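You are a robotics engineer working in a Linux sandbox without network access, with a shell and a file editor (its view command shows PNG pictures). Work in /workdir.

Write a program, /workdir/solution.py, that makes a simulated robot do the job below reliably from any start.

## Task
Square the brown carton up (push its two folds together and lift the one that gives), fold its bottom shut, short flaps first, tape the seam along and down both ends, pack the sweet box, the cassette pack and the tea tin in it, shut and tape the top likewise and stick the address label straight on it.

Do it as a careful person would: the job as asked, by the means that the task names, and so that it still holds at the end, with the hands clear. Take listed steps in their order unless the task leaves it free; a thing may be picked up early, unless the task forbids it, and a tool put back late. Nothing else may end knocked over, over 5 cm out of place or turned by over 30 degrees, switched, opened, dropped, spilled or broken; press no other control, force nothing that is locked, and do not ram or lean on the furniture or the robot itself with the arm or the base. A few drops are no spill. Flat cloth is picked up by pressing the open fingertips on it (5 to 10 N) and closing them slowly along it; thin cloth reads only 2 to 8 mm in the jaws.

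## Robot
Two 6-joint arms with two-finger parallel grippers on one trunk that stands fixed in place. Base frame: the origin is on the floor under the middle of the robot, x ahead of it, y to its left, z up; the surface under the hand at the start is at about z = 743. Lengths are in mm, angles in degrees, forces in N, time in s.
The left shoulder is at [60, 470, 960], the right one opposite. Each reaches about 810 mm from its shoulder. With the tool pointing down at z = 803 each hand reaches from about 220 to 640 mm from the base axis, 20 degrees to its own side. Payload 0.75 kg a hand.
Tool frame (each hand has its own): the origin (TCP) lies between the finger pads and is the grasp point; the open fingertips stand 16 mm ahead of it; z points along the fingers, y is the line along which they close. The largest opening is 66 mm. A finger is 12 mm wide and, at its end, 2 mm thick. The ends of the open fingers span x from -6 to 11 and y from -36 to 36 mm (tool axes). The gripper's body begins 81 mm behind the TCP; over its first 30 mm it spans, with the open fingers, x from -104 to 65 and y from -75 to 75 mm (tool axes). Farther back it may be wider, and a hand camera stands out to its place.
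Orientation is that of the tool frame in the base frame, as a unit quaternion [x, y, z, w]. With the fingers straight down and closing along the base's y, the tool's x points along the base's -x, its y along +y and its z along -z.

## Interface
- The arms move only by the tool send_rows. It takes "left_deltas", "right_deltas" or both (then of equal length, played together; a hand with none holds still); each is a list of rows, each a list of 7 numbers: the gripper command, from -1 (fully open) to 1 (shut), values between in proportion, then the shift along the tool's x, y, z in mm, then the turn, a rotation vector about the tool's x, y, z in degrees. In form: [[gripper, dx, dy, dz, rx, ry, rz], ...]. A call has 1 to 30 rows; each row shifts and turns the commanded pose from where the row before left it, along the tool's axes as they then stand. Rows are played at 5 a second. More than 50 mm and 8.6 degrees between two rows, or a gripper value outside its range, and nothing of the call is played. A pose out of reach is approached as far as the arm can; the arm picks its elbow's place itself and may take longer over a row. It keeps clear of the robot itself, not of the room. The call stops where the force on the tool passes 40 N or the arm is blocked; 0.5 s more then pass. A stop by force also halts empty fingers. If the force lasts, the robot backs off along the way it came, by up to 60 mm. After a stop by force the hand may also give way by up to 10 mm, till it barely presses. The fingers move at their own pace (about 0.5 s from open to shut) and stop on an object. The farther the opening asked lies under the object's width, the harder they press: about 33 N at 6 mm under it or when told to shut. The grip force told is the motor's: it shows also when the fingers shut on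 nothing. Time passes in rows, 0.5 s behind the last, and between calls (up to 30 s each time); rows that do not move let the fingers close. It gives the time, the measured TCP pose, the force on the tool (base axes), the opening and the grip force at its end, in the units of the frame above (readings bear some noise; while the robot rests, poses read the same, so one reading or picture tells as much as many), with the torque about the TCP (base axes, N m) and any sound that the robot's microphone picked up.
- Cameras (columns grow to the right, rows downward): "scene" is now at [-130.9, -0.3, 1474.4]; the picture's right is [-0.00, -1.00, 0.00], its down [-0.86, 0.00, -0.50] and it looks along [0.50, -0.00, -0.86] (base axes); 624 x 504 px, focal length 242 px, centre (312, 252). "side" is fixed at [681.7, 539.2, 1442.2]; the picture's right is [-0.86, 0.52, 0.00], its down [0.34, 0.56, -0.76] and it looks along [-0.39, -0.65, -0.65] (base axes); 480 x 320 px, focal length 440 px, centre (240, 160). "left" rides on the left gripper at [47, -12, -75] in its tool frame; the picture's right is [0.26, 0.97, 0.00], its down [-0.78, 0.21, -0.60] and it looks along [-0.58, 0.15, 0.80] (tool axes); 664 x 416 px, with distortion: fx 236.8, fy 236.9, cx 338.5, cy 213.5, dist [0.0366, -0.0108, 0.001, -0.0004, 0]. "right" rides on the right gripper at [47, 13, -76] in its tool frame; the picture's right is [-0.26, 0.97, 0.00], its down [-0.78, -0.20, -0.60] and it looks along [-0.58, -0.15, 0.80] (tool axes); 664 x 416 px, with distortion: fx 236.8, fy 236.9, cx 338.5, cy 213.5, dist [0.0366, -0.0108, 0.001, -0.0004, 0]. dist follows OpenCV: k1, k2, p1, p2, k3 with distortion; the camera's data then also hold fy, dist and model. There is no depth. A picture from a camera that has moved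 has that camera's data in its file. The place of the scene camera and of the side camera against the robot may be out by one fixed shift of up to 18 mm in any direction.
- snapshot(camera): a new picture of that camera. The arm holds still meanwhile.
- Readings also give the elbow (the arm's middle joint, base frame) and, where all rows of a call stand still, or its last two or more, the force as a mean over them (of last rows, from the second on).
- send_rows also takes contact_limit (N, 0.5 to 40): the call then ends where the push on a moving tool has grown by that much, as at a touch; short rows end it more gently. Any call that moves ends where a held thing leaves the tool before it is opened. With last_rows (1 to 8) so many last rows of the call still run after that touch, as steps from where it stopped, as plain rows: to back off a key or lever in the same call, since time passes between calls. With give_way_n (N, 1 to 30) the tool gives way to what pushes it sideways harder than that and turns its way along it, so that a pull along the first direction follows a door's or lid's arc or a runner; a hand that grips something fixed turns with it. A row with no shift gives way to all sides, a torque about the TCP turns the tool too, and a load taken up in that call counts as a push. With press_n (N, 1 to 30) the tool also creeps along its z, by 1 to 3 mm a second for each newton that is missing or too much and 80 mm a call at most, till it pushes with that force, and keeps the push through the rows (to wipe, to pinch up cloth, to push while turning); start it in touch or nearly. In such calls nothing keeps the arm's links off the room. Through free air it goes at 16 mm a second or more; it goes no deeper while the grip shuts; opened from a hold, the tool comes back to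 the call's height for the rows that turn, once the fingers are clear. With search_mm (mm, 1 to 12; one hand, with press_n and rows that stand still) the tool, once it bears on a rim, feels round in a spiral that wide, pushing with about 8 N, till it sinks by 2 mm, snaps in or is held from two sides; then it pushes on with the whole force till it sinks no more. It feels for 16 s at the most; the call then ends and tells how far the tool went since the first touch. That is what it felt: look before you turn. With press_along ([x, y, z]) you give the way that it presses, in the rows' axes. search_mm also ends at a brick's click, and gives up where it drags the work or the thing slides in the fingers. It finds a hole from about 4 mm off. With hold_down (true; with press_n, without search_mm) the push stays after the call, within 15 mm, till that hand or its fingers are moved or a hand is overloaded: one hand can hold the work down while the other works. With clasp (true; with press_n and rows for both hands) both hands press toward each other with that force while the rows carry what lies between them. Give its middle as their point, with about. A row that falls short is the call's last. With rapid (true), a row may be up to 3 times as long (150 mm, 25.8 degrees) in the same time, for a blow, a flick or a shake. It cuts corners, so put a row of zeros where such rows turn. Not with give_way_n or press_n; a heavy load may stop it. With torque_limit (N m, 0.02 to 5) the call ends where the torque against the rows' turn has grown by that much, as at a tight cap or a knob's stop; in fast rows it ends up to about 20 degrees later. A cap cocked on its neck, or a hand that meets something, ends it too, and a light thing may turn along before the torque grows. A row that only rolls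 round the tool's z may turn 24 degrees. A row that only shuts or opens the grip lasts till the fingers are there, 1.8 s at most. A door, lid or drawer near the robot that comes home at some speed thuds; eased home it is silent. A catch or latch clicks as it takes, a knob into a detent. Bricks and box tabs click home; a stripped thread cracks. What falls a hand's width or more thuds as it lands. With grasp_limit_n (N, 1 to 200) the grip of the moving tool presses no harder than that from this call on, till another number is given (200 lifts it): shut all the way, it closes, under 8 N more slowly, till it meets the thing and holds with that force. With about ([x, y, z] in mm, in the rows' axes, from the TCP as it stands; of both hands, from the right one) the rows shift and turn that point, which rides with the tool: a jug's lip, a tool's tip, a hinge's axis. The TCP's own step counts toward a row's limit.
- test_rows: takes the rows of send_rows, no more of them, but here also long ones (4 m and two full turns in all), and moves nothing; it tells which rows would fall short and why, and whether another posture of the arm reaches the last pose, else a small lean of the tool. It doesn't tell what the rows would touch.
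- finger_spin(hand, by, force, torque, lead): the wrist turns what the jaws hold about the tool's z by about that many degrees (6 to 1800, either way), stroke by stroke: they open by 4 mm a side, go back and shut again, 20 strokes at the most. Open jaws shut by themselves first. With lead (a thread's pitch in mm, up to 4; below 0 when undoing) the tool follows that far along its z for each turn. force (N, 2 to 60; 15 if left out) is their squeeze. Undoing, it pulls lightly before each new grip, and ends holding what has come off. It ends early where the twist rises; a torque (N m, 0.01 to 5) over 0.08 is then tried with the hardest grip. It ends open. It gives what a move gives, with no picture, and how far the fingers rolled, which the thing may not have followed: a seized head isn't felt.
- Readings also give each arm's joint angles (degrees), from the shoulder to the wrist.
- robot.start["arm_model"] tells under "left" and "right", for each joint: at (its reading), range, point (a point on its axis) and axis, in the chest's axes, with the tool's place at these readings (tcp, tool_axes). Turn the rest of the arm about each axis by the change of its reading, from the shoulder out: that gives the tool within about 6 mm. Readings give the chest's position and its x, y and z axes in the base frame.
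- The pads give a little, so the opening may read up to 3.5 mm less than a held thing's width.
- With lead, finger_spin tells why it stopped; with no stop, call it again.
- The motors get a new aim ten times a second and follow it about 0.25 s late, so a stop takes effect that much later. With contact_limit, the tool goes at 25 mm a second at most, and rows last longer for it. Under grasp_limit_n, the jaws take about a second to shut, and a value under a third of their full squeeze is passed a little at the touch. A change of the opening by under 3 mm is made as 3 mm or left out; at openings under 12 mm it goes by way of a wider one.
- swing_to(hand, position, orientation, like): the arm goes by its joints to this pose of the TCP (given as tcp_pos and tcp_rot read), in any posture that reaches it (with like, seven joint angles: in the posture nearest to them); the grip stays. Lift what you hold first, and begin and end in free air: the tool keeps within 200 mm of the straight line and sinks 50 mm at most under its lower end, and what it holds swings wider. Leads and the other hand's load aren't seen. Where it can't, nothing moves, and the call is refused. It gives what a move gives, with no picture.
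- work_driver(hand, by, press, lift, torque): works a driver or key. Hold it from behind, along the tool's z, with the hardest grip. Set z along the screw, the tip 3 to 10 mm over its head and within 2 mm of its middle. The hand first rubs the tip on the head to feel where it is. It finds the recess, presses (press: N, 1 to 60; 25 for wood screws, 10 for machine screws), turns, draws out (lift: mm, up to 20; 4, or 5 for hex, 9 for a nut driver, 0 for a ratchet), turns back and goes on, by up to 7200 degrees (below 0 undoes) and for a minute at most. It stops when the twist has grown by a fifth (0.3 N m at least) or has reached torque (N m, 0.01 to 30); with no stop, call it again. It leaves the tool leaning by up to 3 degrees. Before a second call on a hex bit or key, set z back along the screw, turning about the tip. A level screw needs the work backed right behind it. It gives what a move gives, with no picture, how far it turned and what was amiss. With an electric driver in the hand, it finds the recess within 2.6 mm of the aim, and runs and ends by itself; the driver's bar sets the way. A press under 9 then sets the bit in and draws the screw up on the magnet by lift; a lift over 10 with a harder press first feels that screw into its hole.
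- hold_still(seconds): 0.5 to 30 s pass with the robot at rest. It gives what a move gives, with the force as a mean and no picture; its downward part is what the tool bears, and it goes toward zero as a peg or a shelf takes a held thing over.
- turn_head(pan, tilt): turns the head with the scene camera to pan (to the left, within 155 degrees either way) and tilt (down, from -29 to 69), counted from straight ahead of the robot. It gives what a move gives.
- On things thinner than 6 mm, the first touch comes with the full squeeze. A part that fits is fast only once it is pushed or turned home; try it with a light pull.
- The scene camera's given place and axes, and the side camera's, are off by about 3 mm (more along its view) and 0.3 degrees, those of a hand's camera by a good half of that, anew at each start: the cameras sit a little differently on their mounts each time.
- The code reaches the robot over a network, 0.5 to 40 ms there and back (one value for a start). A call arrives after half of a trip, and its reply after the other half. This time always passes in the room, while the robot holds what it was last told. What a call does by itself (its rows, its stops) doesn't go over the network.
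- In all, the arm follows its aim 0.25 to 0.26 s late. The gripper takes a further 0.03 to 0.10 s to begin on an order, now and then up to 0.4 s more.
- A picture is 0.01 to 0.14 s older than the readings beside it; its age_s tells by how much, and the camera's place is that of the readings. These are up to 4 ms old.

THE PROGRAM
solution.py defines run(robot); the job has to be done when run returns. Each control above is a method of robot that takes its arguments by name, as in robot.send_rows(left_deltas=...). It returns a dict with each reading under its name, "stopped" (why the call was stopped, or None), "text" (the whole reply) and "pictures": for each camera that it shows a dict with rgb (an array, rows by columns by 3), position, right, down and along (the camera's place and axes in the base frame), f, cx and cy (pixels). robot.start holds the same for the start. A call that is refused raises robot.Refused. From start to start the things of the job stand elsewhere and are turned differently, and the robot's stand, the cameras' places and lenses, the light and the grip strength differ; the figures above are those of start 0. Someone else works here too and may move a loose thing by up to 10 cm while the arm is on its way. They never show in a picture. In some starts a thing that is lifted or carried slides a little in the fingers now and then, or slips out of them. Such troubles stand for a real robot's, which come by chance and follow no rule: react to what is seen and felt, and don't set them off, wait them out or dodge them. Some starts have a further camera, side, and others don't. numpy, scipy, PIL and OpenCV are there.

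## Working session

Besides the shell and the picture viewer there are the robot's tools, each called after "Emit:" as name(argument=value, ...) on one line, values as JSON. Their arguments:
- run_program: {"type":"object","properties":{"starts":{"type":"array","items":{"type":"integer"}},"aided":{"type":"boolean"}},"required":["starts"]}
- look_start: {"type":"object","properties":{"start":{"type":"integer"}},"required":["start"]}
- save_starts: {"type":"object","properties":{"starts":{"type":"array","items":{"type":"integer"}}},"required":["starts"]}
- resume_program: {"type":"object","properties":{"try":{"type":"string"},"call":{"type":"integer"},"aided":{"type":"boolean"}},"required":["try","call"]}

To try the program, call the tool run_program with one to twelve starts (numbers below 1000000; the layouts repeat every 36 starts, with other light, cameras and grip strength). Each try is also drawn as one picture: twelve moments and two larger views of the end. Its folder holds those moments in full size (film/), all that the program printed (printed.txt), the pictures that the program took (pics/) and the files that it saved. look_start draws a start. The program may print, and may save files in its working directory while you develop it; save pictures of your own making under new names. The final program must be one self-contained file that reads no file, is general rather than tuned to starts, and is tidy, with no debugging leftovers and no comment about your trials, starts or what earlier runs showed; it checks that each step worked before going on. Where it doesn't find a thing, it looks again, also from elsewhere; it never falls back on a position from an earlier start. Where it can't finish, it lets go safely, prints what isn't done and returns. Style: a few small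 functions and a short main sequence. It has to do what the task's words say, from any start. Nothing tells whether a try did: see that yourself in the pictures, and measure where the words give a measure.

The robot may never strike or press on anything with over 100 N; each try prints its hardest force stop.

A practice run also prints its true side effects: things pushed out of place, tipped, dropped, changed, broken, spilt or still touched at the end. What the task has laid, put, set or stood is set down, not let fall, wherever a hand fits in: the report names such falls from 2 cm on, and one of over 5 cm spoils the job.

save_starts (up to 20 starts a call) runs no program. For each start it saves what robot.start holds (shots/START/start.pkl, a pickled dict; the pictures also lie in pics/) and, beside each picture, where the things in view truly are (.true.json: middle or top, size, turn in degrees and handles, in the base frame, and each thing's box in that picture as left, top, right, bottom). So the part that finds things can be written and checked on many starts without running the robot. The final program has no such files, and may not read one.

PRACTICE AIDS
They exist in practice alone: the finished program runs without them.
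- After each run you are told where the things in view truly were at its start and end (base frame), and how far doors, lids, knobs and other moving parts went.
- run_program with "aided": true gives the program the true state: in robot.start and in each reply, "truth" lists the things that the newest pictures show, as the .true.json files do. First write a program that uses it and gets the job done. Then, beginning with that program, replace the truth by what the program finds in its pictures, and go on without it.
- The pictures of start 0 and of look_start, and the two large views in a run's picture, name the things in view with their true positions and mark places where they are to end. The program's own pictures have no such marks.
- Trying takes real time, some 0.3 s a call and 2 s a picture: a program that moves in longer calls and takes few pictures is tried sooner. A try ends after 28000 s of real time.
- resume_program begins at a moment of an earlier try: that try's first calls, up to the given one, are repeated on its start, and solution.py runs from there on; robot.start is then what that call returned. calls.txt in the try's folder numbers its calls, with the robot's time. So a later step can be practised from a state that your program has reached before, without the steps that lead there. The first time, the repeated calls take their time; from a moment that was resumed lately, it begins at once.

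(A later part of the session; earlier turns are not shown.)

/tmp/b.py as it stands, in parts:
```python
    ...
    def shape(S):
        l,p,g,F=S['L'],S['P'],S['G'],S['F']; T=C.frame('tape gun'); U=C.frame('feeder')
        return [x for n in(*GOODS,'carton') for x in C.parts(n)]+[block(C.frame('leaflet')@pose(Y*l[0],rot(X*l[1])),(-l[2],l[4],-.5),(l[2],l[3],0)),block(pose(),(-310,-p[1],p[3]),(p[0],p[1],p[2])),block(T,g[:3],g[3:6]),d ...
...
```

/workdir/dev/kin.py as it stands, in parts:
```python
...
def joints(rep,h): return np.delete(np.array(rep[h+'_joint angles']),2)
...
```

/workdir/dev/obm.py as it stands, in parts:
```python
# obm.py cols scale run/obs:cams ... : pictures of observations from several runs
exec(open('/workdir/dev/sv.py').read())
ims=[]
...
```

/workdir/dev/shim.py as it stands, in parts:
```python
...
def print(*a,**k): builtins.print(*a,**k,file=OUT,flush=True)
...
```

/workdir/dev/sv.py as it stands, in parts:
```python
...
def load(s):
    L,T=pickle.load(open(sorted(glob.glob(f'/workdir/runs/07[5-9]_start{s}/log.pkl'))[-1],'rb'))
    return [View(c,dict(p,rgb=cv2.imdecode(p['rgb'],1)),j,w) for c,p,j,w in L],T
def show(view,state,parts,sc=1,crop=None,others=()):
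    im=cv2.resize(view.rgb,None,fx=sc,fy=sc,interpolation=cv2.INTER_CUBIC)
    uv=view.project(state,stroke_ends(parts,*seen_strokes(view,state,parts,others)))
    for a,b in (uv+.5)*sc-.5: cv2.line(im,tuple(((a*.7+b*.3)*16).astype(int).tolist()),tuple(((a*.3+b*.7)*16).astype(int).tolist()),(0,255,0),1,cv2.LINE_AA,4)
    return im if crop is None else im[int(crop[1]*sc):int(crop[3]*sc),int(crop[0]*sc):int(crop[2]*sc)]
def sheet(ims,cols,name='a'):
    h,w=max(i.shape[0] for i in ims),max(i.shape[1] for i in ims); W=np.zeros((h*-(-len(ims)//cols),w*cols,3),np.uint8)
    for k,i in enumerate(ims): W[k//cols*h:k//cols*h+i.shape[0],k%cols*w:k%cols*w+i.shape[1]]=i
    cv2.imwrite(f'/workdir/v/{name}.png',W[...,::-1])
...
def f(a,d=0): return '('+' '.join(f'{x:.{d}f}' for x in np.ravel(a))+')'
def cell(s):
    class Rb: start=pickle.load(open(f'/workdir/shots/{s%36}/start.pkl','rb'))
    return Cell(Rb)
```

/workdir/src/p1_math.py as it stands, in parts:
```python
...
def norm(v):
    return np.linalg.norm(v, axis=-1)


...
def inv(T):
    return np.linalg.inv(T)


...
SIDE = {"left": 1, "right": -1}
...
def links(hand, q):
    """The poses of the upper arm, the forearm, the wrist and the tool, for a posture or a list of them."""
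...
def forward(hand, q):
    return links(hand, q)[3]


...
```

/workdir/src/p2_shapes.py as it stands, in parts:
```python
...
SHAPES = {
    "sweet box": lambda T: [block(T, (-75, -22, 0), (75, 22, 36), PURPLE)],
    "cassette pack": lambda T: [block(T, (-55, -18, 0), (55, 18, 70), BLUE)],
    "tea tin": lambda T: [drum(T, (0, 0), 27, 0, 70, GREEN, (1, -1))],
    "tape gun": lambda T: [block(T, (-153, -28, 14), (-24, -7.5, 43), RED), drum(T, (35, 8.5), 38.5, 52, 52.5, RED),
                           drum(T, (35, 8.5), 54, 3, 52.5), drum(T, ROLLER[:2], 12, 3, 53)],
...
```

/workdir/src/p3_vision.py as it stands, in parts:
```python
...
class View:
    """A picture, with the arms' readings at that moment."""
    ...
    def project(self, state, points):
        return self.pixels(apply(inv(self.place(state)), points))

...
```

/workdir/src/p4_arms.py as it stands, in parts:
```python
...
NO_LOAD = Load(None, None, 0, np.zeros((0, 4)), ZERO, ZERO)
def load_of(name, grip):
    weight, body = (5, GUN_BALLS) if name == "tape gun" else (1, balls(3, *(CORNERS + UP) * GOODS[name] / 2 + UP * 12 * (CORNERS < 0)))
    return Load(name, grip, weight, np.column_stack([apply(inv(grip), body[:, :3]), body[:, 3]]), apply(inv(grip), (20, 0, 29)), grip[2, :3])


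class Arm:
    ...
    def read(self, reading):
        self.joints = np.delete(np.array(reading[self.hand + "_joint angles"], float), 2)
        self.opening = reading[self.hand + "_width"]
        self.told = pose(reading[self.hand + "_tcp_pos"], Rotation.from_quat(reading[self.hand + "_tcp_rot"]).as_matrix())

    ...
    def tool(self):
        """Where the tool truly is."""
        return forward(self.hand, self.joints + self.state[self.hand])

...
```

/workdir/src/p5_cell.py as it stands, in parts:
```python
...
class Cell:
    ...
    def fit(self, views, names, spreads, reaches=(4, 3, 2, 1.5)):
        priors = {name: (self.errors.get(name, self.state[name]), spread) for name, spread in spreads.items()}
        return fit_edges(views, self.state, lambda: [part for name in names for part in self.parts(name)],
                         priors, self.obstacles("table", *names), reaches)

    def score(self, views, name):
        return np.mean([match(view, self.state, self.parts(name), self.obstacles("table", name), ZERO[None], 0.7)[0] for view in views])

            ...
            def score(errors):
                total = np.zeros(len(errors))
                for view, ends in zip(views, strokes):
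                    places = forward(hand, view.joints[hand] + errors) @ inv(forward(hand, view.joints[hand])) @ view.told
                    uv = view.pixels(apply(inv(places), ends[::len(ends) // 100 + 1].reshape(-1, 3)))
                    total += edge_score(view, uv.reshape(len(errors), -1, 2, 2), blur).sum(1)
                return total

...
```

Emit:
run_program(starts=[2,8,16,29], aided=true)

```text
start 2: the program ran to its end; ended at 1024 s after 546 calls; force stops 0; side effects: none; picture: runs/089_start2/film.png
truly, at the start (base frame, mm): brown carton middle [364.0, -140.0, 750.0], turned -97.0 degrees; sweet box middle [420.0, 98.0, 766.0], turned -176.0 degrees; brown carton inside top [317.0, -134.0, 827.0], turned -97.0 degrees; cassette pack middle [440.0, 243.0, 783.0], turned 135.0 degrees; tea tin middle [568.0, 80.0, 783.0], turned 169.0 degrees; address label middle [572.0, 196.0, 823.0], turned -77.0 degrees; brown carton left wall middle [368.0, -105.0, 757.0], turned to 2.0 degrees (shut 90.0, open 0.0); brown carton left bottom flap middle [282.0, -94.0, 757.0], turned to 0.0 degrees (shut 90.0, open 0.0); brown carton front bottom flap middle [273.0, -128.0, 750.0], turned to 0.0 degrees (shut 90.0, open 0.0); brown carton left top flap middle [455.0, -116.0, 757.0], turned to 0.0 degrees (shut 90.0, open 0.0); brown carton front top flap middle [454.0, -151.0, 750.0], turned to 0.0 degrees (shut 90.0, open 0.0); brown carton back wall middle [345.0, -288.0, 759.0], turned to 178.0 degrees (shut 90.0, open 0.0); brown carton back bottom flap middle [254.0, -277.0, 759.0], turned to 0.0 degrees (shut 90.0, open 0.0); brown carton back top flap middle [435.0, -300.0, 759.0], turned to 0.0 degrees (shut 90.0, open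 0.0); label feeder middle [609.0, 204.0, 786.0], turned -77.0 degrees; brown carton leaflet middle [739.0, -161.0, 881.0], turned -107.0 degrees
truly, at the end (base frame, mm): brown carton middle [465.0, -33.0, 803.0], turned -35.0 degrees; address label middle [442.0, -68.0, 858.0], turned -125.0 degrees; red tape gun middle [446.0, -512.0, 777.0], turned 24.0 degrees; brown carton back wall middle [376.0, -158.0, 803.0], turned to 89.7 degrees (shut 90.0, open 0.0); brown carton back top flap middle [398.0, -127.0, 856.0], turned to 90.2 degrees (shut 90.0, open 0.0)
truly, parts that move: brown carton left wall turns from 90 (shut) to 0 (open) degrees: 2 at the start, 2 to 135 on the way, 90.3 at the end; brown carton left bottom flap turns from 90 (shut) to 0 (open) degrees: 0 at the start, 0 to 155 on the way, 89.7 at the end; brown carton front bottom flap turns from 90 (shut) to 0 (open) degrees: 0 at the start, 0 to 90.6 on the way, 90 at the end; brown carton left top flap turns from 90 (shut) to 0 (open) degrees: 0 at the start, 0 to 109.3 on the way, 89.9 at the end; brown carton front top flap turns from 90 (shut) to 0 (open) degrees: 0 at the start, -101.8 to 90.3 on the way, 90.2 at the end; brown carton back wall turns from 90 (shut) to 0 (open) degrees: 178 at the start, 45 to 178 on the way, 89.7 at the end; brown carton back bottom flap turns from 90 (shut) to 0 (open) degrees: 0 at the start, 0 to 90.7 on the way, 90 at the end; brown carton back top flap turns from 90 (shut) to 0 (open) degrees: 0 at the start, -105.5 to 90.3 on the way, 90.2 at the end

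start 8: the program ran to its end; ended at 550 s after 310 calls; force stops 0; side effects: pc gun is still touched; pc tea is still touched; pc sweet is still touched; pc tapes is still touched; picture: runs/089_start8/film.png
truly, at the start (base frame, mm): brown carton middle [382.0, -237.0, 733.0], turned -111.0 degrees; sweet box middle [455.0, 0.0, 749.0], turned -62.0 degrees; brown carton inside top [338.0, -220.0, 810.0], turned -111.0 degrees; cassette pack middle [407.0, 166.0, 766.0], turned -173.0 degrees; tea tin middle [517.0, 172.0, 766.0], turned 15.0 degrees; address label middle [610.0, -29.0, 806.0], turned -79.0 degrees; brown carton left wall middle [395.0, -205.0, 739.0], turned to 2.0 degrees (shut 90.0, open 0.0); brown carton left bottom flap middle [313.0, -173.0, 739.0], turned to 0.0 degrees (shut 90.0, open 0.0); brown carton front bottom flap middle [297.0, -204.0, 733.0], turned to 0.0 degrees (shut 90.0, open 0.0); brown carton left top flap middle [476.0, -236.0, 739.0], turned to 0.0 degrees (shut 90.0, open 0.0); brown carton front top flap middle [467.0, -270.0, 733.0], turned to 0.0 degrees (shut 90.0, open 0.0); brown carton back wall middle [328.0, -377.0, 742.0], turned to 178.0 degrees (shut 90.0, open 0.0); brown carton back bottom flap middle [243.0, -344.0, 742.0], turned to 0.0 degrees (shut 90.0, open 0.0); brown carton back top flap middle [413.0, -410.0, 742.0], turned to 0.0 degrees (shut 90.0, open 0.0); label feeder middle [647.0, -22.0, 769.0], turned -79.0 degrees
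truly, at the end (base frame, mm): brown carton middle [344.0, -178.0, 860.0], turned -50.0 degrees; sweet box middle [-52.0, 1.0, 851.0], turned 30.0 degrees; brown carton inside top [403.0, -128.0, 907.0], turned -50.0 degrees; cassette pack middle [48.0, -79.0, 868.0], turned 180.0 degrees; tea tin middle [48.0, 75.0, 868.0], turned 15.0 degrees; address label middle [610.0, -29.0, 806.0], turned -79.0 degrees; red tape gun middle [201.0, 59.0, 1036.0], turned -40.0 degrees; brown carton left wall middle [331.0, -42.0, 860.0], turned to 90.8 degrees (shut 90.0, open 0.0); brown carton left bottom flap middle [356.0, -71.0, 909.0], turned to 90.8 degrees (shut 90.0, open 0.0); brown carton left top flap middle [331.0, -42.0, 773.0], turned to 0.0 degrees (shut 90.0, open 0.0); brown carton front bottom flap middle [373.0, -153.0, 913.0], turned to 90.4 degrees (shut 90.0, open 0.0); brown carton back bottom flap middle [431.0, -102.0, 913.0], turned to 90.4 degrees (shut 90.0, open 0.0); brown carton back wall middle [461.0, -78.0, 860.0], turned to 89.2 degrees (shut 90.0, open 0.0); brown carton back top flap middle [461.0, -78.0, 769.0], turned to 0.3 degrees (shut 90.0, open 0.0)
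truly, parts that move: brown carton left wall turns from 90 (shut) to 0 (open) degrees: 2 at the start, 2 to 135 on the way, 90.8 at the end; brown carton left bottom flap turns from 90 (shut) to 0 (open) degrees: 0 at the start, 0 to 145.1 on the way, 90.8 at the end; brown carton front bottom flap turns from 90 (shut) to 0 (open) degrees: 0 at the start, -1.5 to 90.4 on the way, 90.4 at the end; brown carton left top flap turns from 90 (shut) to 0 (open) degrees: 0 at the start, 0 to 0 on the way, 0 at the end; brown carton front top flap turns from 90 (shut) to 0 (open) degrees: 0 at the start, 0 to 2.4 on the way, 1.5 at the end; brown carton back wall turns from 90 (shut) to 0 (open) degrees: 178 at the start, 45 to 178 on the way, 89.2 at the end; brown carton back bottom flap turns from 90 (shut) to 0 (open) degrees: 0 at the start, -1.5 to 90.4 on the way, 90.4 at the end; brown carton back top flap turns from 90 (shut) to 0 (open) degrees: 0 at the start, 0 to 1.2 on the way, 0.3 at the end

start 16: the program ran to its end; ended at 954 s after 504 calls; force stops 0; side effects: none; picture: runs/089_start16/film.png
truly, at the start (base frame, mm): brown carton middle [408.0, -167.0, 745.0], turned -87.0 degrees; sweet box middle [375.0, 65.0, 762.0], turned 169.0 degrees; brown carton inside top [361.0, -170.0, 822.0], turned -87.0 degrees; cassette pack middle [509.0, 180.0, 779.0], turned -112.0 degrees; tea tin middle [345.0, 160.0, 779.0], turned 25.0 degrees; address label middle [615.0, 27.0, 819.0], turned -95.0 degrees; brown carton left bottom flap middle [319.0, -137.0, 752.0], turned to 0.0 degrees (shut 90.0, open 0.0); brown carton front bottom flap middle [317.0, -172.0, 745.0], turned to 0.0 degrees (shut 90.0, open 0.0); brown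 carton left wall middle [406.0, -132.0, 752.0], turned to 2.0 degrees (shut 90.0, open 0.0); brown carton back bottom flap middle [324.0, -322.0, 755.0], turned to 0.0 degrees (shut 90.0, open 0.0); brown carton left top flap middle [494.0, -128.0, 752.0], turned to 0.0 degrees (shut 90.0, open 0.0); brown carton back wall middle [416.0, -317.0, 755.0], turned to 178.0 degrees (shut 90.0, open 0.0); label feeder middle [653.0, 23.0, 781.0], turned -95.0 degrees; brown carton front top flap middle [499.0, -163.0, 745.0], turned to 0.0 degrees (shut 90.0, open 0.0)
truly, at the end (base frame, mm): brown carton middle [444.0, -81.0, 799.0], turned -43.0 degrees; address label middle [414.0, -111.0, 854.0], turned -133.0 degrees; red tape gun middle [386.0, -502.0, 773.0], turned -1.0 degrees; brown carton back top flap middle [364.0, -165.0, 852.0], turned to 90.2 degrees (shut 90.0, open 0.0); brown carton back wall middle [339.0, -193.0, 799.0], turned to 89.5 degrees (shut 90.0, open 0.0); brown carton right top flap middle [446.0, -186.0, 848.0], turned to 90.0 degrees (shut 90.0, open 0.0); brown carton right wall middle [473.0, -213.0, 799.0], turned to 90.5 degrees (shut 90.0, open 0.0)
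truly, parts that move: brown carton left bottom flap turns from 90 (shut) to 0 (open) degrees: 0 at the start, 0 to 148.5 on the way, 89.7 at the end; brown carton front bottom flap turns from 90 (shut) to 0 (open) degrees: 0 at the start, -1.5 to 90.7 on the way, 90 at the end; brown carton left wall turns from 90 (shut) to 0 (open) degrees: 2 at the start, 2 to 135 on the way, 90.5 at the end; brown carton back bottom flap turns from 90 (shut) to 0 (open) degrees: 0 at the start, -1.5 to 90.8 on the way, 90 at the end; brown carton left top flap turns from 90 (shut) to 0 (open) degrees: 0 at the start, 0 to 109.2 on the way, 90 at the end; brown carton back wall turns from 90 (shut) to 0 (open) degrees: 178 at the start, 45 to 178 on the way, 89.5 at the end; brown carton front top flap turns from 90 (shut) to 0 (open) degrees: 0 at the start, -100.2 to 90.3 on the way, 90.3 at the end; brown carton back top flap turns from 90 (shut) to 0 (open) degrees: 0 at the start, -106 to 90.3 on the way, 90.2 at the end

start 29: the program ran to its end; ended at 997 s after 518 calls; force stops 0; side effects: none; picture: runs/089_start29/film.png
truly, at the start (base frame, mm): brown carton middle [367.0, -205.0, 745.0], turned -73.0 degrees; sweet box middle [563.0, -137.0, 761.0], turned 71.0 degrees; brown carton inside top [322.0, -219.0, 821.0], turned -73.0 degrees; cassette pack middle [342.0, 30.0, 778.0], turned -46.0 degrees; tea tin middle [425.0, 212.0, 778.0], turned -13.0 degrees; address label middle [559.0, 97.0, 818.0], turned -116.0 degrees; brown carton left wall middle [357.0, -171.0, 751.0], turned to 2.0 degrees (shut 90.0, open 0.0); brown carton left bottom flap middle [274.0, -197.0, 751.0], turned to 0.0 degrees (shut 90.0, open 0.0);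 brown carton front bottom flap middle [280.0, -232.0, 745.0], turned to 0.0 degrees (shut 90.0, open 0.0); brown carton left top flap middle [441.0, -146.0, 751.0], turned to 0.0 degrees (shut 90.0, open 0.0); brown carton front top flap middle [455.0, -178.0, 745.0], turned to 0.0 degrees (shut 90.0, open 0.0); brown carton back wall middle [412.0, -348.0, 754.0], turned to 178.0 degrees (shut 90.0, open 0.0); brown carton back bottom flap middle [324.0, -375.0, 754.0], turned to 0.0 degrees (shut 90.0, open 0.0); brown carton back top flap middle [499.0, -321.0, 754.0], turned to 0.0 degrees (shut 90.0, open 0.0); label feeder middle [594.0, 80.0, 780.0], turned -116.0 degrees; brown carton leaflet middle [733.0, -293.0, 876.0], turned -91.0 degrees
truly, at the end (base frame, mm): brown carton middle [460.0, -60.0, 798.0], turned -39.0 degrees; address label middle [389.0, -144.0, 853.0], turned -129.0 degrees; red tape gun middle [387.0, -611.0, 772.0], turned 1.0 degrees; brown carton back top flap middle [387.0, -149.0, 851.0], turned to 90.2 degrees (shut 90.0, open 0.0); brown carton back wall middle [363.0, -178.0, 798.0], turned to 90.0 degrees (shut 90.0, open 0.0); brown carton right top flap middle [469.0, -166.0, 847.0], turned to 89.9 degrees (shut 90.0, open 0.0)
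truly, parts that move: brown carton left wall turns from 90 (shut) to 0 (open) degrees: 2 at the start, 2 to 135 on the way, 90 at the end; brown carton left bottom flap turns from 90 (shut) to 0 (open) degrees: 0 at the start, 0 to 151 on the way, 89.7 at the end; brown carton front bottom flap turns from 90 (shut) to 0 (open) degrees: 0 at the start, 0 to 90.8 on the way, 90 at the end; brown carton left top flap turns from 90 (shut) to 0 (open) degrees: 0 at the start, 0 to 109.1 on the way, 89.9 at the end; brown carton front top flap turns from 90 (shut) to 0 (open) degrees: 0 at the start, -106.1 to 90.3 on the way, 90.2 at the end; brown carton back wall turns from 90 (shut) to 0 (open) degrees: 178 at the start, 45 to 178 on the way, 90 at the end; brown carton back bottom flap turns from 90 (shut) to 0 (open) degrees: 0 at the start, 0 to 90.9 on the way, 90 at the end; brown carton back top flap turns from 90 (shut) to 0 (open) degrees: 0 at the start, -109.8 to 90.3 on the way, 90.2 at the end
```

```bash
cd /workdir && W=300 ./outs | grep -v " m near\| m aside\|^ m hold\| m cut"
```

```text
== 089_start2
0:survey@1  dz (0.5) cass(0 -4 -1) tape(-6 -4 0) cart(1 -4 0) leaf(-1 -5 -1)
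 plan g11(431 -511 25) s5(380 -130 -90) t8(410 -110 -40)
1:shelve@53   o4 held casse err (6 -2 3) 2
2:shelve@71 3:shelve@89    !! 96 stopped in row 7 (left hand): the held thing left the tool; the commanded pose is now [-0.5, 0.2, 0.2] [-1.9, 1.1, -1.1]
FAILED stopped in row 7 (left hand): the held thing left the tool; the comman shelve pick rise
  o11 sweet (417 105 4) 
4:shove_gun@123   o15 tape  (437 -507 25) 
5:drag@125 6:square@140 7:roll@159 8:bend@176   o23 carto (88) (0 92 0 90) (380 -121 -89) 
9:slide@191 10:tape@204  m fold 211 (-1 8 25)(4 3 -4) (-2 -6 17)(-1 -2 -4) 89.1
  o27 carto (89) (90 93 51 94) (416 -103 -43) 
  o30 held tape  err (10 2 2) 9
  o32 held tape  err (14 -7 2) 91
[242 rip, rip] [243 rip, rip]  m up 243 (-2 2 21)(1 1 -1) (4 2 6)(-4 2 3) rol (31 4 16) 105 (-46 -16 30) 21.7
[245 rip, rip, rip, rip]  m along 246 (1 -2 26)(0 0 -1) (2 -6 -5)(-1 0 -3) rol (-133 8 -8) 89 (-47 -20 27) 21.7
[247 rip, rip]  m down 247 (1 -1 26)(0 0 -2) (-8 6 -1)(-8 2 -7) rol (-122 12 -39) 87 (-47 -20 27) 21.7
[249 snap]   o33 held tape  err (-15 4 -2) 10
  o34 tape  (443 -512 24) 
11:slide@261   o35 carto (89) (90 93 90 92) (429 -110 -39) 
  o37 carto (89) (90 93 90 92) (373 -128 -90) 
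12:roll@281   o39 carto (91) (0 1 0 1) (390 -126 -90) 
13:slide@300 14:bend@317 15:pack@329 16:pack@347   o50 carto (91) (-59 1 -57 1) (418 -95 -42) 
17:pack@365   o55 held tea t err (1 -6 3) 1
18:bend@383   o57 carto (90) (-59 87 42 86) (408 -103 -42) 
19:tape@401  m fold 413 (1 1 2)(2 1 -6) (-6 -10 18)(-2 -1 -4) 90.3
   !! 434 stopped in row 2 (right hand): the held thing left the tool; the commanded pose is no [-1.3, 0.0, 5.3] [1.1, 1.6, 0.6]
FAILED stopped in row 2 (right hand): the held thing left the tool; the comma tape pick grip
  o62 carto (90) (67 88 47 88) (408 -102 -42) 
 m fold 450 (-2 -7 5)(-12 -11 5) (-5 -7 19)(-4 2 -4) 90.3
  o63 carto (90) (90 90 49 90) (411 -89 -39) 
  o66 tape  (410 -555 28) 
  o68 held tape  err (6 2 1) 10
  o70 held tape  err (14 -7 5) 91
[486 rip, snap, rip, rip] [487 rip, rip]  m up 487 (-2 2 12)(-10 -2 -1) (3 1 9)(1 -2 4) rol (70 8 19) 102 (-47 -17 29) 25.1
[489 rip, rip, rip, rip] [490 rip]  m along 490 (-2 1 18)(-13 -4 -2) (-1 -4 -1)(-7 3 4) rol (-139 10 -1) 89 (-49 -20 25) 21.7
[491 rip]  m down 491 (-1 1 17)(-13 -4 -2) (-8 5 -1)(-4 1 -8) rol (-118 11 -42) 87 (-48 -21 25) 22.0
  o71 held tape  err (-11 4 -4) 10
20:shove_gun@506 21:label@508 [520 refused it found no way there; nothing moved]   o75 carto (90) (90 90 90 90) (423 -94 -35) 
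22:park@537 cpu 42 t 1024.3
== 089_start8
0:survey@1  dz (0.9) tape(4 1 0)
 plan g4(425 -633 -17) s6(380 -105 -98) t4(385 -110 -50)
1:shelve@53 2:shelve@71 3:shelve@89 4:shove_gun@107 5:drag@109   o16 carto (2) (0 0 0 0) (393 -108 -111) 
  o18 carto (2) (0 0 0 0) (387 -105 -104) 
  o20 carto (2) (0 0 0 0) (386 -105 -103) 
  o22 carto (2) (0 0 0 0) (386 -103 -101) 
6:square@161   o24 carto (92) (0 0 0 0) (374 -131 -99) 
7:roll@180   o26 carto (85) (0 0 0 0) (377 -106 -96) 
8:bend@197 9:slide@212 10:tape@225  m fold 232 (0 7 19)(4 4 -5) (-3 -6 19)(-1 1 -2) 90.9
  o35 held tape  err (8 -5 1) 10
  o37 held tape  err (-7 4 -1) 89
[263 rip, rip] [264 rip, rip]  m up 264 (0 -1 20)(0 1 -3) (-2 -3 4)(0 5 -3) rol (25 7 15) 105 (-58 -18 22) 21.8
[266 rip, rip, rip, rip]  m along 267 (-4 4 25)(-1 0 -3) (2 -8 -5)(1 2 -4) rol (-141 9 -15) 88 (-59 -18 24) 21.8
[268 rip]    !! 268 stopped in row 5 (right hand): the arm was blocked; the commanded pose is now the mea [-4.6, 3.7, -0.4] [1.7, -8.4, -5.1]
FAILED stopped in row 5 (right hand): the arm was blocked; the commanded pose tape follow follow
   !! 274 stopped in row 5 (right hand): the arm was blocked; the commanded pose is now the mea [-3.9, 3.1, -1.1] [1.4, -5.8, -3.4]
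[277 refused it found no way there; nothing moved] [278 refused row 1 steps farther than a row can; nothing moved] FAILED the right arm finds no free way tape shut fold
[282 refused row 1 steps farther than a row can; nothing moved]    !! 284 stopped in row 4 (right hand): the arm was blocked; the commanded pose is now the mea [-0.9, -0.1, -0.1] [-0.8, 4.6, -2.9]
   !! 285 stopped in row 5 (right hand): the arm was blocked; the commanded pose is now the mea [0.3, 0.3, -0.1] [-0.6, 2.7, -2.9]
[287 refused it found no way there; nothing moved] [288 refused row 1 steps farther than a row can; nothing moved] FAILED the right arm finds no free way tape shut fold
[292 refused row 1 steps farther than a row can; nothing moved]    !! 294 stopped in row 4 (right hand): the arm was blocked; the commanded pose is now the mea [2.5, -3.1, 1.6] [-0.1, 3.5, -2.6]
   !! 295 stopped in row 6 (right hand): the arm was blocked; the commanded pose is now the mea [3.3, -3.0, 1.4] [0.7, -10.3, -3.6]
[297 refused row 1 steps farther than a row can; nothing moved] FAILED the right arm finds no free way tape shut fold
[301 refused row 1 steps farther than a row can; nothing moved] [303 snap]    !! 304 stopped in row 5 (right hand): the arm was blocked; the commanded pose is now the mea [0.8, -0.6, 1.3] [1.2, -7.8, -4.7]
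[306 refused row 1 steps farther than a row can; nothing moved] Not done: taping its bottom, and all that follows it (the right arm finds no free way).
cpu 54 t 550.0
== 089_start16
0:survey@1  dz (0.5) tape(4 5 1) cart(4 4 0) leaf(2 4 0)
 plan g7(433 -522 0) s6(380 -130 -90) t8(410 -110 -40)
1:shelve@53 2:shelve@71 3:shelve@89   o13 sweet (-49 7 30) 
4:shove_gun@106 5:drag@120   o18 carto (2) (0 0 0 0) (385 -136 -88) 
6:square@131 7:roll@162   o23 carto (83) (0 0 0 0) (377 -132 -87) 
8:bend@178 9:slide@191 10:tape@204  m fold 211 (0 8 25)(4 6 -6) (-3 -7 20)(0 -3 -3) 90.6
  o32 held tape  err (4 -6 4) 8
  o34 held tape  err (13 8 -13) 95
[242 rip, rip, rip] [243 rip, rip]  m up 243 (0 -1 21)(-1 1 -2) (4 2 8)(-1 4 -3) rol (30 6 15) 105 (-56 -19 26) 22.2
[245 rip, rip, rip]  m along 246 (0 -1 25)(-1 -1 -3) (1 -8 -4)(-2 -1 -2) rol (-140 7 -13) 89 (-57 -19 27) 21.8
[247 rip, rip]  m down 247 (0 -0 26)(-1 -1 -3) (-8 6 -1)(-6 1 -6) rol (-130 10 -48) 88 (-56 -20 27) 22.2
  o35 held tape  err (8 -8 -3) 13
11:slide@261 12:roll@275   o40 carto (90) (0 1 1 0) (374 -131 -90) 
13:slide@295 14:bend@313 15:pack@324   o48 held sweet err (4 3 -7) 1
16:pack@342   o52 held casse err (4 3 -8) 1
17:pack@360   o55 carto (90) (-60 1 -56 2) (403 -117 -40) 
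  o56 held tea t err (4 3 -5) 1
18:bend@378   o57 carto (90) (-60 1 -56 2) (399 -125 -43) 
  o58 carto (88) (-60 88 44 84) (395 -132 -42) 
19:tape@396  m fold 408 (-2 4 2)(6 2 -2) (-7 -10 20)(0 -2 -2) 90.6
  o63 held tape  err (-9 -5 10) 7
  o65 held tape  err (0 6 -5) 92
[440 rip, snap, rip, rip] [441 rip, rip]  m up 441 (-2 2 19)(2 1 -2) (5 1 5)(-2 1 -3) rol (27 3 15) 105 (-61 -19 17) 21.8
[443 rip, rip, rip, rip]  m along 444 (2 -2 25)(-1 2 -2) (2 -5 -3)(-1 0 -2) rol (-143 12 -13) 90 (-61 -19 19) 21.8
[445 rip, rip]  m down 445 (2 -3 26)(-1 2 -2) (-6 5 -2)(-2 1 -7) rol (-131 12 -54) 89 (-60 -19 18) 22.9
  o66 held tape  err (8 -9 -2) 9
20:shove_gun@460 21:label@474 22:park@495 cpu 42 t 954.2
== 089_start29
0:survey@1  dz (-0.5)
 plan g11(388 -636 3) s6(355 -130 -90) t8(410 -110 -40)
1:shelve@53 2:shelve@71   o7 held tea t err (-4 2 -6) 1
  o8 held tea t err (-2 -3 -8) 4
3:shelve@89 4:shove_gun@107 5:drag@122   o18 carto (2) (0 0 0 0) (350 -134 -66) 
6:square@161 7:roll@180   o26 carto (90) (0 0 0 0) (361 -129 -90) 
8:bend@196 9:slide@209 10:tape@222  m fold 229 (1 7 25)(8 5 -2) (-3 -7 20)(-1 -5 -4) 89.6
  o32 carto (90) (91 97 51 98) (414 -108 -43) 
  o37 held tape  err (16 -7 -4) 92
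[259 rip, rip] [260 rip, rip]  m up 260 (-2 2 21)(0 0 -1) (4 0 7)(-2 2 2) rol (42 6 16) 106 (-54 -15 28) 22.7
[262 rip, rip, rip, rip]  m along 263 (1 -1 26)(1 -1 0) (2 -7 -4)(-2 1 -1) rol (-140 13 -12) 89 (-55 -20 27) 21.9
[264 rip, rip]  m down 264 (1 -2 26)(1 -1 0) (-8 7 -2)(-6 1 -5) rol (-130 14 -50) 90 (-54 -20 28) 23.5
  o38 held tape  err (-11 7 -4) 11
11:slide@277 12:roll@291   o43 carto (90) (1 1 0 1) (370 -128 -90) 
13:slide@311   o45 carto (90) (1 2 0 1) (415 -117 -41) 
14:bend@328 15:pack@339 16:pack@358 17:pack@376   o57 held tea t err (6 1 3) 3
18:bend@394 19:tape@412  m fold 424 (-2 5 1)(4 2 -2) (-6 -7 15)(1 0 -3) 90.0
  o66 held tape  err (13 1 1) 9
  o68 held tape  err (10 -5 1) 91
[455 rip, snap, rip, rip] [456 rip, rip]  m up 456 (-2 1 19)(0 -2 0) (5 1 7)(-3 1 2) rol (23 3 17) 105 (-48 -17 28) 21.9
[458 rip, rip, rip, rip]  m along 459 (2 -2 27)(1 0 0) (2 -5 -3)(0 1 -3) rol (-135 8 -14) 89 (-50 -19 26) 21.9
[460 rip, rip]  m down 460 (3 -2 25)(1 0 0) (-8 6 -2)(-5 1 -5) rol (-128 6 -52) 92 (-48 -20 27) 24.0
  o69 held tape  err (-15 6 1) 11
20:shove_gun@472 21:label@486 22:park@510 cpu 45 t 997.0
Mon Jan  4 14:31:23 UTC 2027
```

```bash
cd /workdir && cp -r src bak/src089; ls runs/089_start16/film runs/089_start16/pics | tail -22 | tr '\n' ' '; python3 - <<'E'
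import cv2,glob,numpy as np
ims=[]
for s in (2,16,29,8):
    im=cv2.imread(f'/workdir/runs/089_start{s}/film.png'); h=im.shape[0]; print(im.shape); ims.append(im[-int(h*0.42):])
cv2.imwrite('/workdir/v/a.png',cv2.resize(np.vstack([np.hstack(ims[:2]),np.hstack(ims[2:])]),None,fx=.6,fy=.6,interpolation=cv2.INTER_AREA))
E
```

```text
491_right.json 491_right.png 497_scene.json 497_scene.png 498_left.json 498_left.png 499_right.json 499_right.png 504_scene.json 504_scene.png 505_left.json 505_left.png 511_scene.json 511_scene.png 512_left.json 512_left.png 526_scene.json 526_scene.png 527_side.json 527_side.png 529_scene.json 529_scene.png (1000, 1280, 3)
(1000, 1280, 3)
(1000, 1280, 3)
(1000, 1280, 3)
```

View /workdir/v/a.png

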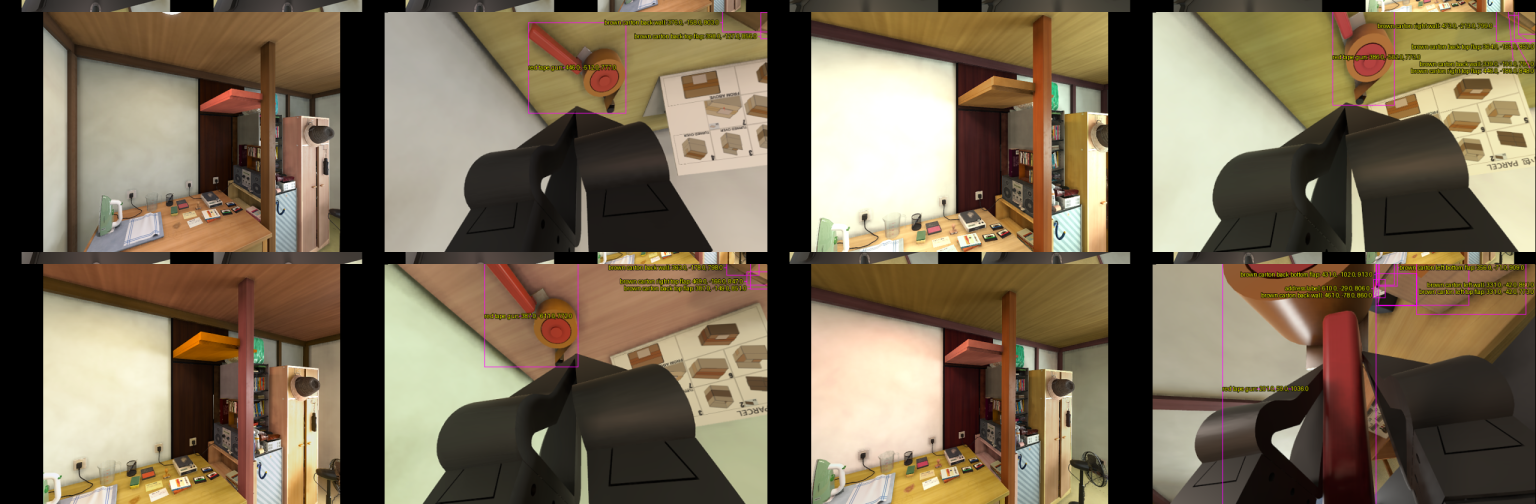

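```bash
cd /workdir && cat > dev/ends.py <<'E'
import cv2,glob,sys,numpy as np
ims=[]
for d in sorted(glob.glob(f'/workdir/runs/{sys.argv[1]}_*'),key=lambda d:int(d.split('start')[1])):
    if len(sys.argv)>2 and d.split('start')[1] not in sys.argv[2:]: continue
    n=lambda c:sorted(glob.glob(f'{d}/pics/*_{c}.png'),key=lambda p:int(p.split('/')[-1].split('_')[0]))
    im=cv2.resize(cv2.imread(n('scene')[-2])[165:315,210:410],None,fx=2,fy=2,interpolation=cv2.INTER_CUBIC)
    s=cv2.imread(n('side')[-1])[20:260,60:460] if n('side') else np.zeros((240,400,3),np.uint8)
    ims.append(cv2.putText(np.vstack([im,s]),d.split('start')[1],(5,20),0,.7,(0,255,255),2))
cv2.imwrite('/workdir/v/a.png',np.hstack(ims))
E
python3 dev/ends.py 089
```

```text
(no output)
```

View /workdir/v/a.png

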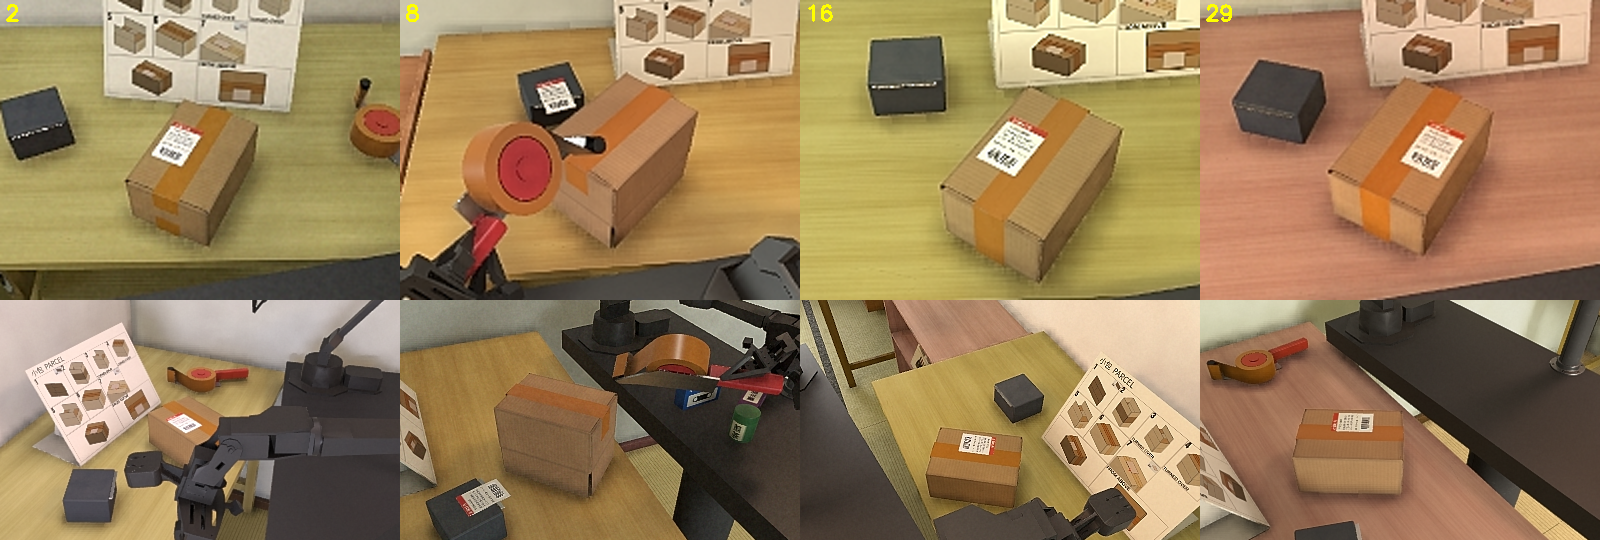

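```bash
cd /workdir && cat > dev/jl.py <<'E'
exec(open('/workdir/dev/sv.py').read())
d,hh,a,b=sys.argv[1:]
for h,n,st,w,F,sent,j,meant,way,le in pickle.load(open(glob.glob(f'runs/{d.replace("_","_start")}/joints.pkl')[0],'rb')):
    if int(a)<=n<=int(b) and not le and h[0]==hh: print(' ',h[0],n,f(j),f(j-sent),'tcp',f(forward(h,j)[:3,3]),'wr',f(links(h,j)[2][:3,3]))
E
python3 dev/jl.py 089_8 r 266 275; python3 dev/jl.py 089_16 r 246 248;  python3 dev/jl.py 089_16 r 444 446; cat dev/obm.py; python3 - <<'E'
import pickle,glob,collections
for p in sorted(glob.glob('/workdir/runs/089_start29/obs*')):
    o=pickle.load(open(p,'rb')); print(f"{int(p[-7:-4])}:{o['step']}{o['kind'][0]}{o.get('name','')[:3]}",end=' ')
E
```

```text
  r 266 (82 9 83 -49 65 50) (-0 1 1 1 -0 1) tcp (265 -6 1116) wr (118 -67 1237)
  r 267 (96 64 20 -72 97 9) (-0 3 -4 1 1 -1) tcp (182 124 1005) wr (-7 121 1067)
  r 271 (96 64 33 -73 94 12) (-0 1 -0 1 0 0) tcp (189 118 943) wr (-2 121 999)
  r 273 (96 64 26 -74 96 2) (-0 8 -3 0 1 -1) tcp (189 121 984) wr (-3 123 1038)
  r 246 (98 41 62 -74 87 25) (-0 0 2 1 -0 1) tcp (173 84 1021) wr (-17 60 1078)
  r 247 (97 42 68 -76 85 29) (2 1 0 1 -0 2) tcp (184 78 987) wr (-8 54 1038)
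  r 248 (84 24 54 -40 81 14) (0 3 2 0 -1 1) tcp (236 50 1129) wr (105 -1 1271)
  r 444 (101 39 83 -79 78 44) (-0 0 1 1 -1 1) tcp (148 64 948) wr (-37 11 1001)
  r 445 (100 42 86 -82 77 46) (1 1 -0 1 -1 2) tcp (163 57 913) wr (-24 5 962)
  r 446 (87 13 86 -50 60 32) (0 3 1 1 -0 1) tcp (216 28 1066) wr (80 -48 1192)
# obm.py cols scale run/obs:cams ... : pictures of observations from several runs
exec(open('/workdir/dev/sv.py').read())
ims=[]
for a in sys.argv[3:]:
    r,a=a.split('/'); n,*c=a.split(':'); d=glob.glob(f'/workdir/runs/{r.replace("_","_start")}')[0]; o=pickle.load(open(f'{d}/obs{int(n):03d}.pkl','rb'))
    for cam,p,j,w in o['views']:
        if not c or cam[0] in c[0]:
            im=cv2.imdecode(p['rgb'],1)
            if cam=='scene': im=cv2.resize(im[110:318,150:482],None,fx=2,fy=2,interpolation=cv2.INTER_CUBIC)
            im=cv2.resize(im,None,fx=float(sys.argv[2]),fy=float(sys.argv[2]),interpolation=cv2.INTER_AREA); cv2.putText(im,r+'/'+n+cam,(2,12),0,.45,(0,255,255)); ims.append(im)
sheet(ims,int(sys.argv[1]))
1:0s 2:1lcas 3:1hcas 4:1hcas 5:1lcas 6:2ltea 7:2htea 8:2htea 9:2ltea 10:3lswe 11:3hswe 12:3hswe 13:3lswe 14:4ltap 15:4ltap 16:4ltap 17:5lcar 18:5lcar 19:5lcar 20:5lcar 21:5lcar 22:5lcar 23:6lcar 24:6lcar 25:7lcar 26:7lcar 27:8lcar 28:8lcar 29:9lcar 30:9lcar 31:10lcar 32:10lcar 33:10lcar 34:10ltap 35:10htap 36:10lcar 37:10htap 38:10htap 39:10ltap 40:11lcar 41:11lcar 42:12lcar 43:12lcar 44:13lcar 45:13lcar 46:14lcar 47:14lcar 48:15lswe 49:15hswe 50:15lcar 51:15hswe 52:16lcas 53:16hcas 54:16lcar 55:16hcas 56:17ltea 57:17htea 58:17lcar 59:17htea 60:18lcar 61:18lcar 62:19lcar 63:19lcar 64:19lcar 65:19ltap 66:19htap 67:19lcar 68:19htap 69:19htap 70:19ltap 71:20ltap 72:20ltap 73:20ltap 74:21lfee 75:21lcar 
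```

```bash
cd /workdir && cat > dev/ev.py <<'E'
exec(open('/workdir/dev/sv.py').read())
import copy
def obs(p):
    if not p.endswith('pkl'): r,n=p.split('/'); p=glob.glob(f'/workdir/runs/{r.replace("_","_start")}/obs{int(n):03d}.pkl')[0]
    o=pickle.load(open(p,'rb')); o['id']=p.split('/')[-2].replace('start','')+'/'+str(int(p[-7:-4]))
    if o['kind']=='survey': return o,None,None
    C=cell(0); b=copy.deepcopy(o['before']); C.state.update(b.pop('state')); C.__dict__.update(b)
    for h,(n,g) in o['loads'].items(): C.arms[h].load=load_of(n,g) if n else NO_LOAD
    V=[View(c,dict(p,rgb=cv2.imdecode(p['rgb'],1)),j,w) for c,p,j,w in o['views']]
    for h in SIDE: C.arms[h].joints=V[0].joints[h]; C.arms[h].opening=V[0].widths[h]
    return o,C,V
def allobs(pat,kind,names=None):
    for p in sorted(glob.glob(f'/workdir/runs/{pat}*/obs*.pkl')):
        o=pickle.load(open(p,'rb'))
        if o['kind']==kind and (not names or o['name'] in names) and len(o['true']): yield obs(p)
def errs(C,o): return {k:C.state[k]-v for k,v in o['true'].items()}
E
cat > /tmp/t.py <<'E'
exec(open('/workdir/dev/ev.py').read())
import collections
S=collections.defaultdict(list); t0=time.time()
for o,C,V in allobs(sys.argv[1],'locate'):
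    n=o['name']; sp={n:(12,12,5*(n!='tea tin'),0)}
    if n=='carton' and C.state['square'][0]>10: sp['square']=[4]
    if n=='carton' and not C.lying: sp['flaps']=[6]*4
    for v in V[1:]: sp[v.camera]=[.15]*6
    met=C.fit(V,[n],sp,(10,7,5,3,2)); E=errs(C,o); e=E[n]
    sc=[C.score([v],n) for v in V]
    S[n[:5],o['step'] if n=='carton' else 0].append((norm(e[:2]),abs(e[2]),abs(E.get('square',[0])[0]),np.abs(E.get('flaps',0)).max(),sc[0],max(sc[1:]+[0])))
    if norm(e[:2])>8 or abs(e[2])>3: print(o['id'],o['step'],n[:4],*map(f,E.values()),f(sc,2))
for k,v in sorted(S.items()): print(k,len(v),f(np.median(v,0),1),f(np.max(v,0)[:4]),f(np.min(v,0)[4:],2))
print(time.time()-t0)
E
OMP_NUM_THREADS=1 timeout 500 python3 /tmp/t.py 089
```

```text
089_2/35 11 cart (-2) (-4 0 -3 2) (-15 6 -2 0) (0.27 0.17 0.16)
089_2/37 11 cart (0) (-8 -0 -7 0) (9 -4 -0 0) (0.35 0.20 0.20)
089_2/66 19 tape (31 37 -4 0) (0.13 0.02)
089_2/67 19 tape (-6 -6 -0 0) (0.44 0.52)
('carto', 5) 18 (1.9 0.1 0.0 0.0 0.4 0.3) (5 1 0 0) (0.31 0.16)
('carto', 6) 9 (2.4 0.4 0.0 0.0 0.4 0.3) (6 1 1 0) (0.39 0.29)
('carto', 7) 8 (3.5 0.5 1.1 1.1 0.5 0.3) (5 2 2 3) (0.40 0.22)
('carto', 8) 8 (3.7 0.1 0.5 3.1 0.5 0.2) (5 1 2 11) (0.44 0.18)
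('carto', 9) 8 (2.4 0.4 0.5 4.3 0.4 0.3) (6 1 2 10) (0.32 0.26)
('carto', 10) 16 (2.4 0.1 0.5 5.1 0.4 0.3) (4 1 2 27) (0.40 0.00)
('carto', 11) 7 (2.8 0.3 0.3 2.8 0.4 0.3) (16 2 2 9) (0.27 0.17)
('carto', 12) 6 (4.9 0.5 0.7 10.7 0.5 0.3) (7 1 2 18) (0.39 0.25)
('carto', 13) 6 (3.2 0.4 0.5 2.8 0.4 0.3) (5 1 1 6) (0.34 0.21)
('carto', 14) 6 (3.4 0.3 1.1 2.5 0.5 0.3) (5 0 2 3) (0.39 0.19)
('carto', 15) 3 (1.8 0.6 0.7 2.0 0.5 0.1) (5 1 1 2) (0.48 0.13)
('carto', 16) 3 (1.9 0.4 0.6 1.7 0.5 0.1) (4 0 1 2) (0.45 0.06)
('carto', 17) 3 (1.5 0.3 1.2 3.9 0.5 0.2) (5 0 1 8) (0.46 0.17)
('carto', 18) 6 (2.9 0.1 0.7 3.0 0.5 0.4) (6 1 1 9) (0.37 0.22)
('carto', 19) 16 (2.2 0.3 0.6 4.4 0.5 0.3) (6 2 3 40) (0.39 0.00)
('carto', 21) 4 (2.5 0.5 0.8 3.8 0.4 0.1) (3 1 1 5) (0.37 0.07)
('casse', 0) 11 (2.8 0.3 0.0 0.0 0.4 0.6) (6 1 0 0) (0.23 0.36)
('feede', 0) 3 (4.0 0.3 0.0 0.0 0.6 0.5) (5 0 0 0) (0.49 0.52)
('sweet', 0) 12 (2.5 0.3 0.0 0.0 0.0 0.5) (5 1 0 0) (0.00 0.38)
('tape ', 0) 29 (5.5 0.4 0.0 0.0 0.5 0.5) (48 4 0 0) (0.13 0.02)
('tea t', 0) 11 (3.0 0.0 0.0 0.0 0.4 0.5) (6 0 0 0) (0.00 0.37)
33.49952960014343
```

```bash
cd /workdir && cat > /tmp/t.py <<'E'
exec(open('/workdir/dev/ev.py').read())
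ims=[]
for i in ('089_29/35','089_29/37','089_16/65'):
    o,C,V=obs(i); T=C.arms[o['hand']].tool@inv(o['true']); P=SHAPES[o['name']](T)
    ims.append(show(V[0],C.state,P,.75)); c=V[1].project(C.state,T[:3,3]); ims.append(show(V[1],C.state,P,3,(max(c[0]-83,0),c[1]-52,c[0]+83,c[1]+52)))
for i in ('089_29/49','089_29/55','089_29/59'):
    o,C,V=obs(i); T=C.arms[o['hand']].tool@inv(o['true']); P=SHAPES[o['name']](T); ims.append(show(V[0],C.state,P,.75))
sheet([ims[i] for i in (0,2,4,1,3,5,6,7,8)],3)
E
OMP_NUM_THREADS=1 timeout 500 python3 /tmp/t.py
```

```text
(no output)
```

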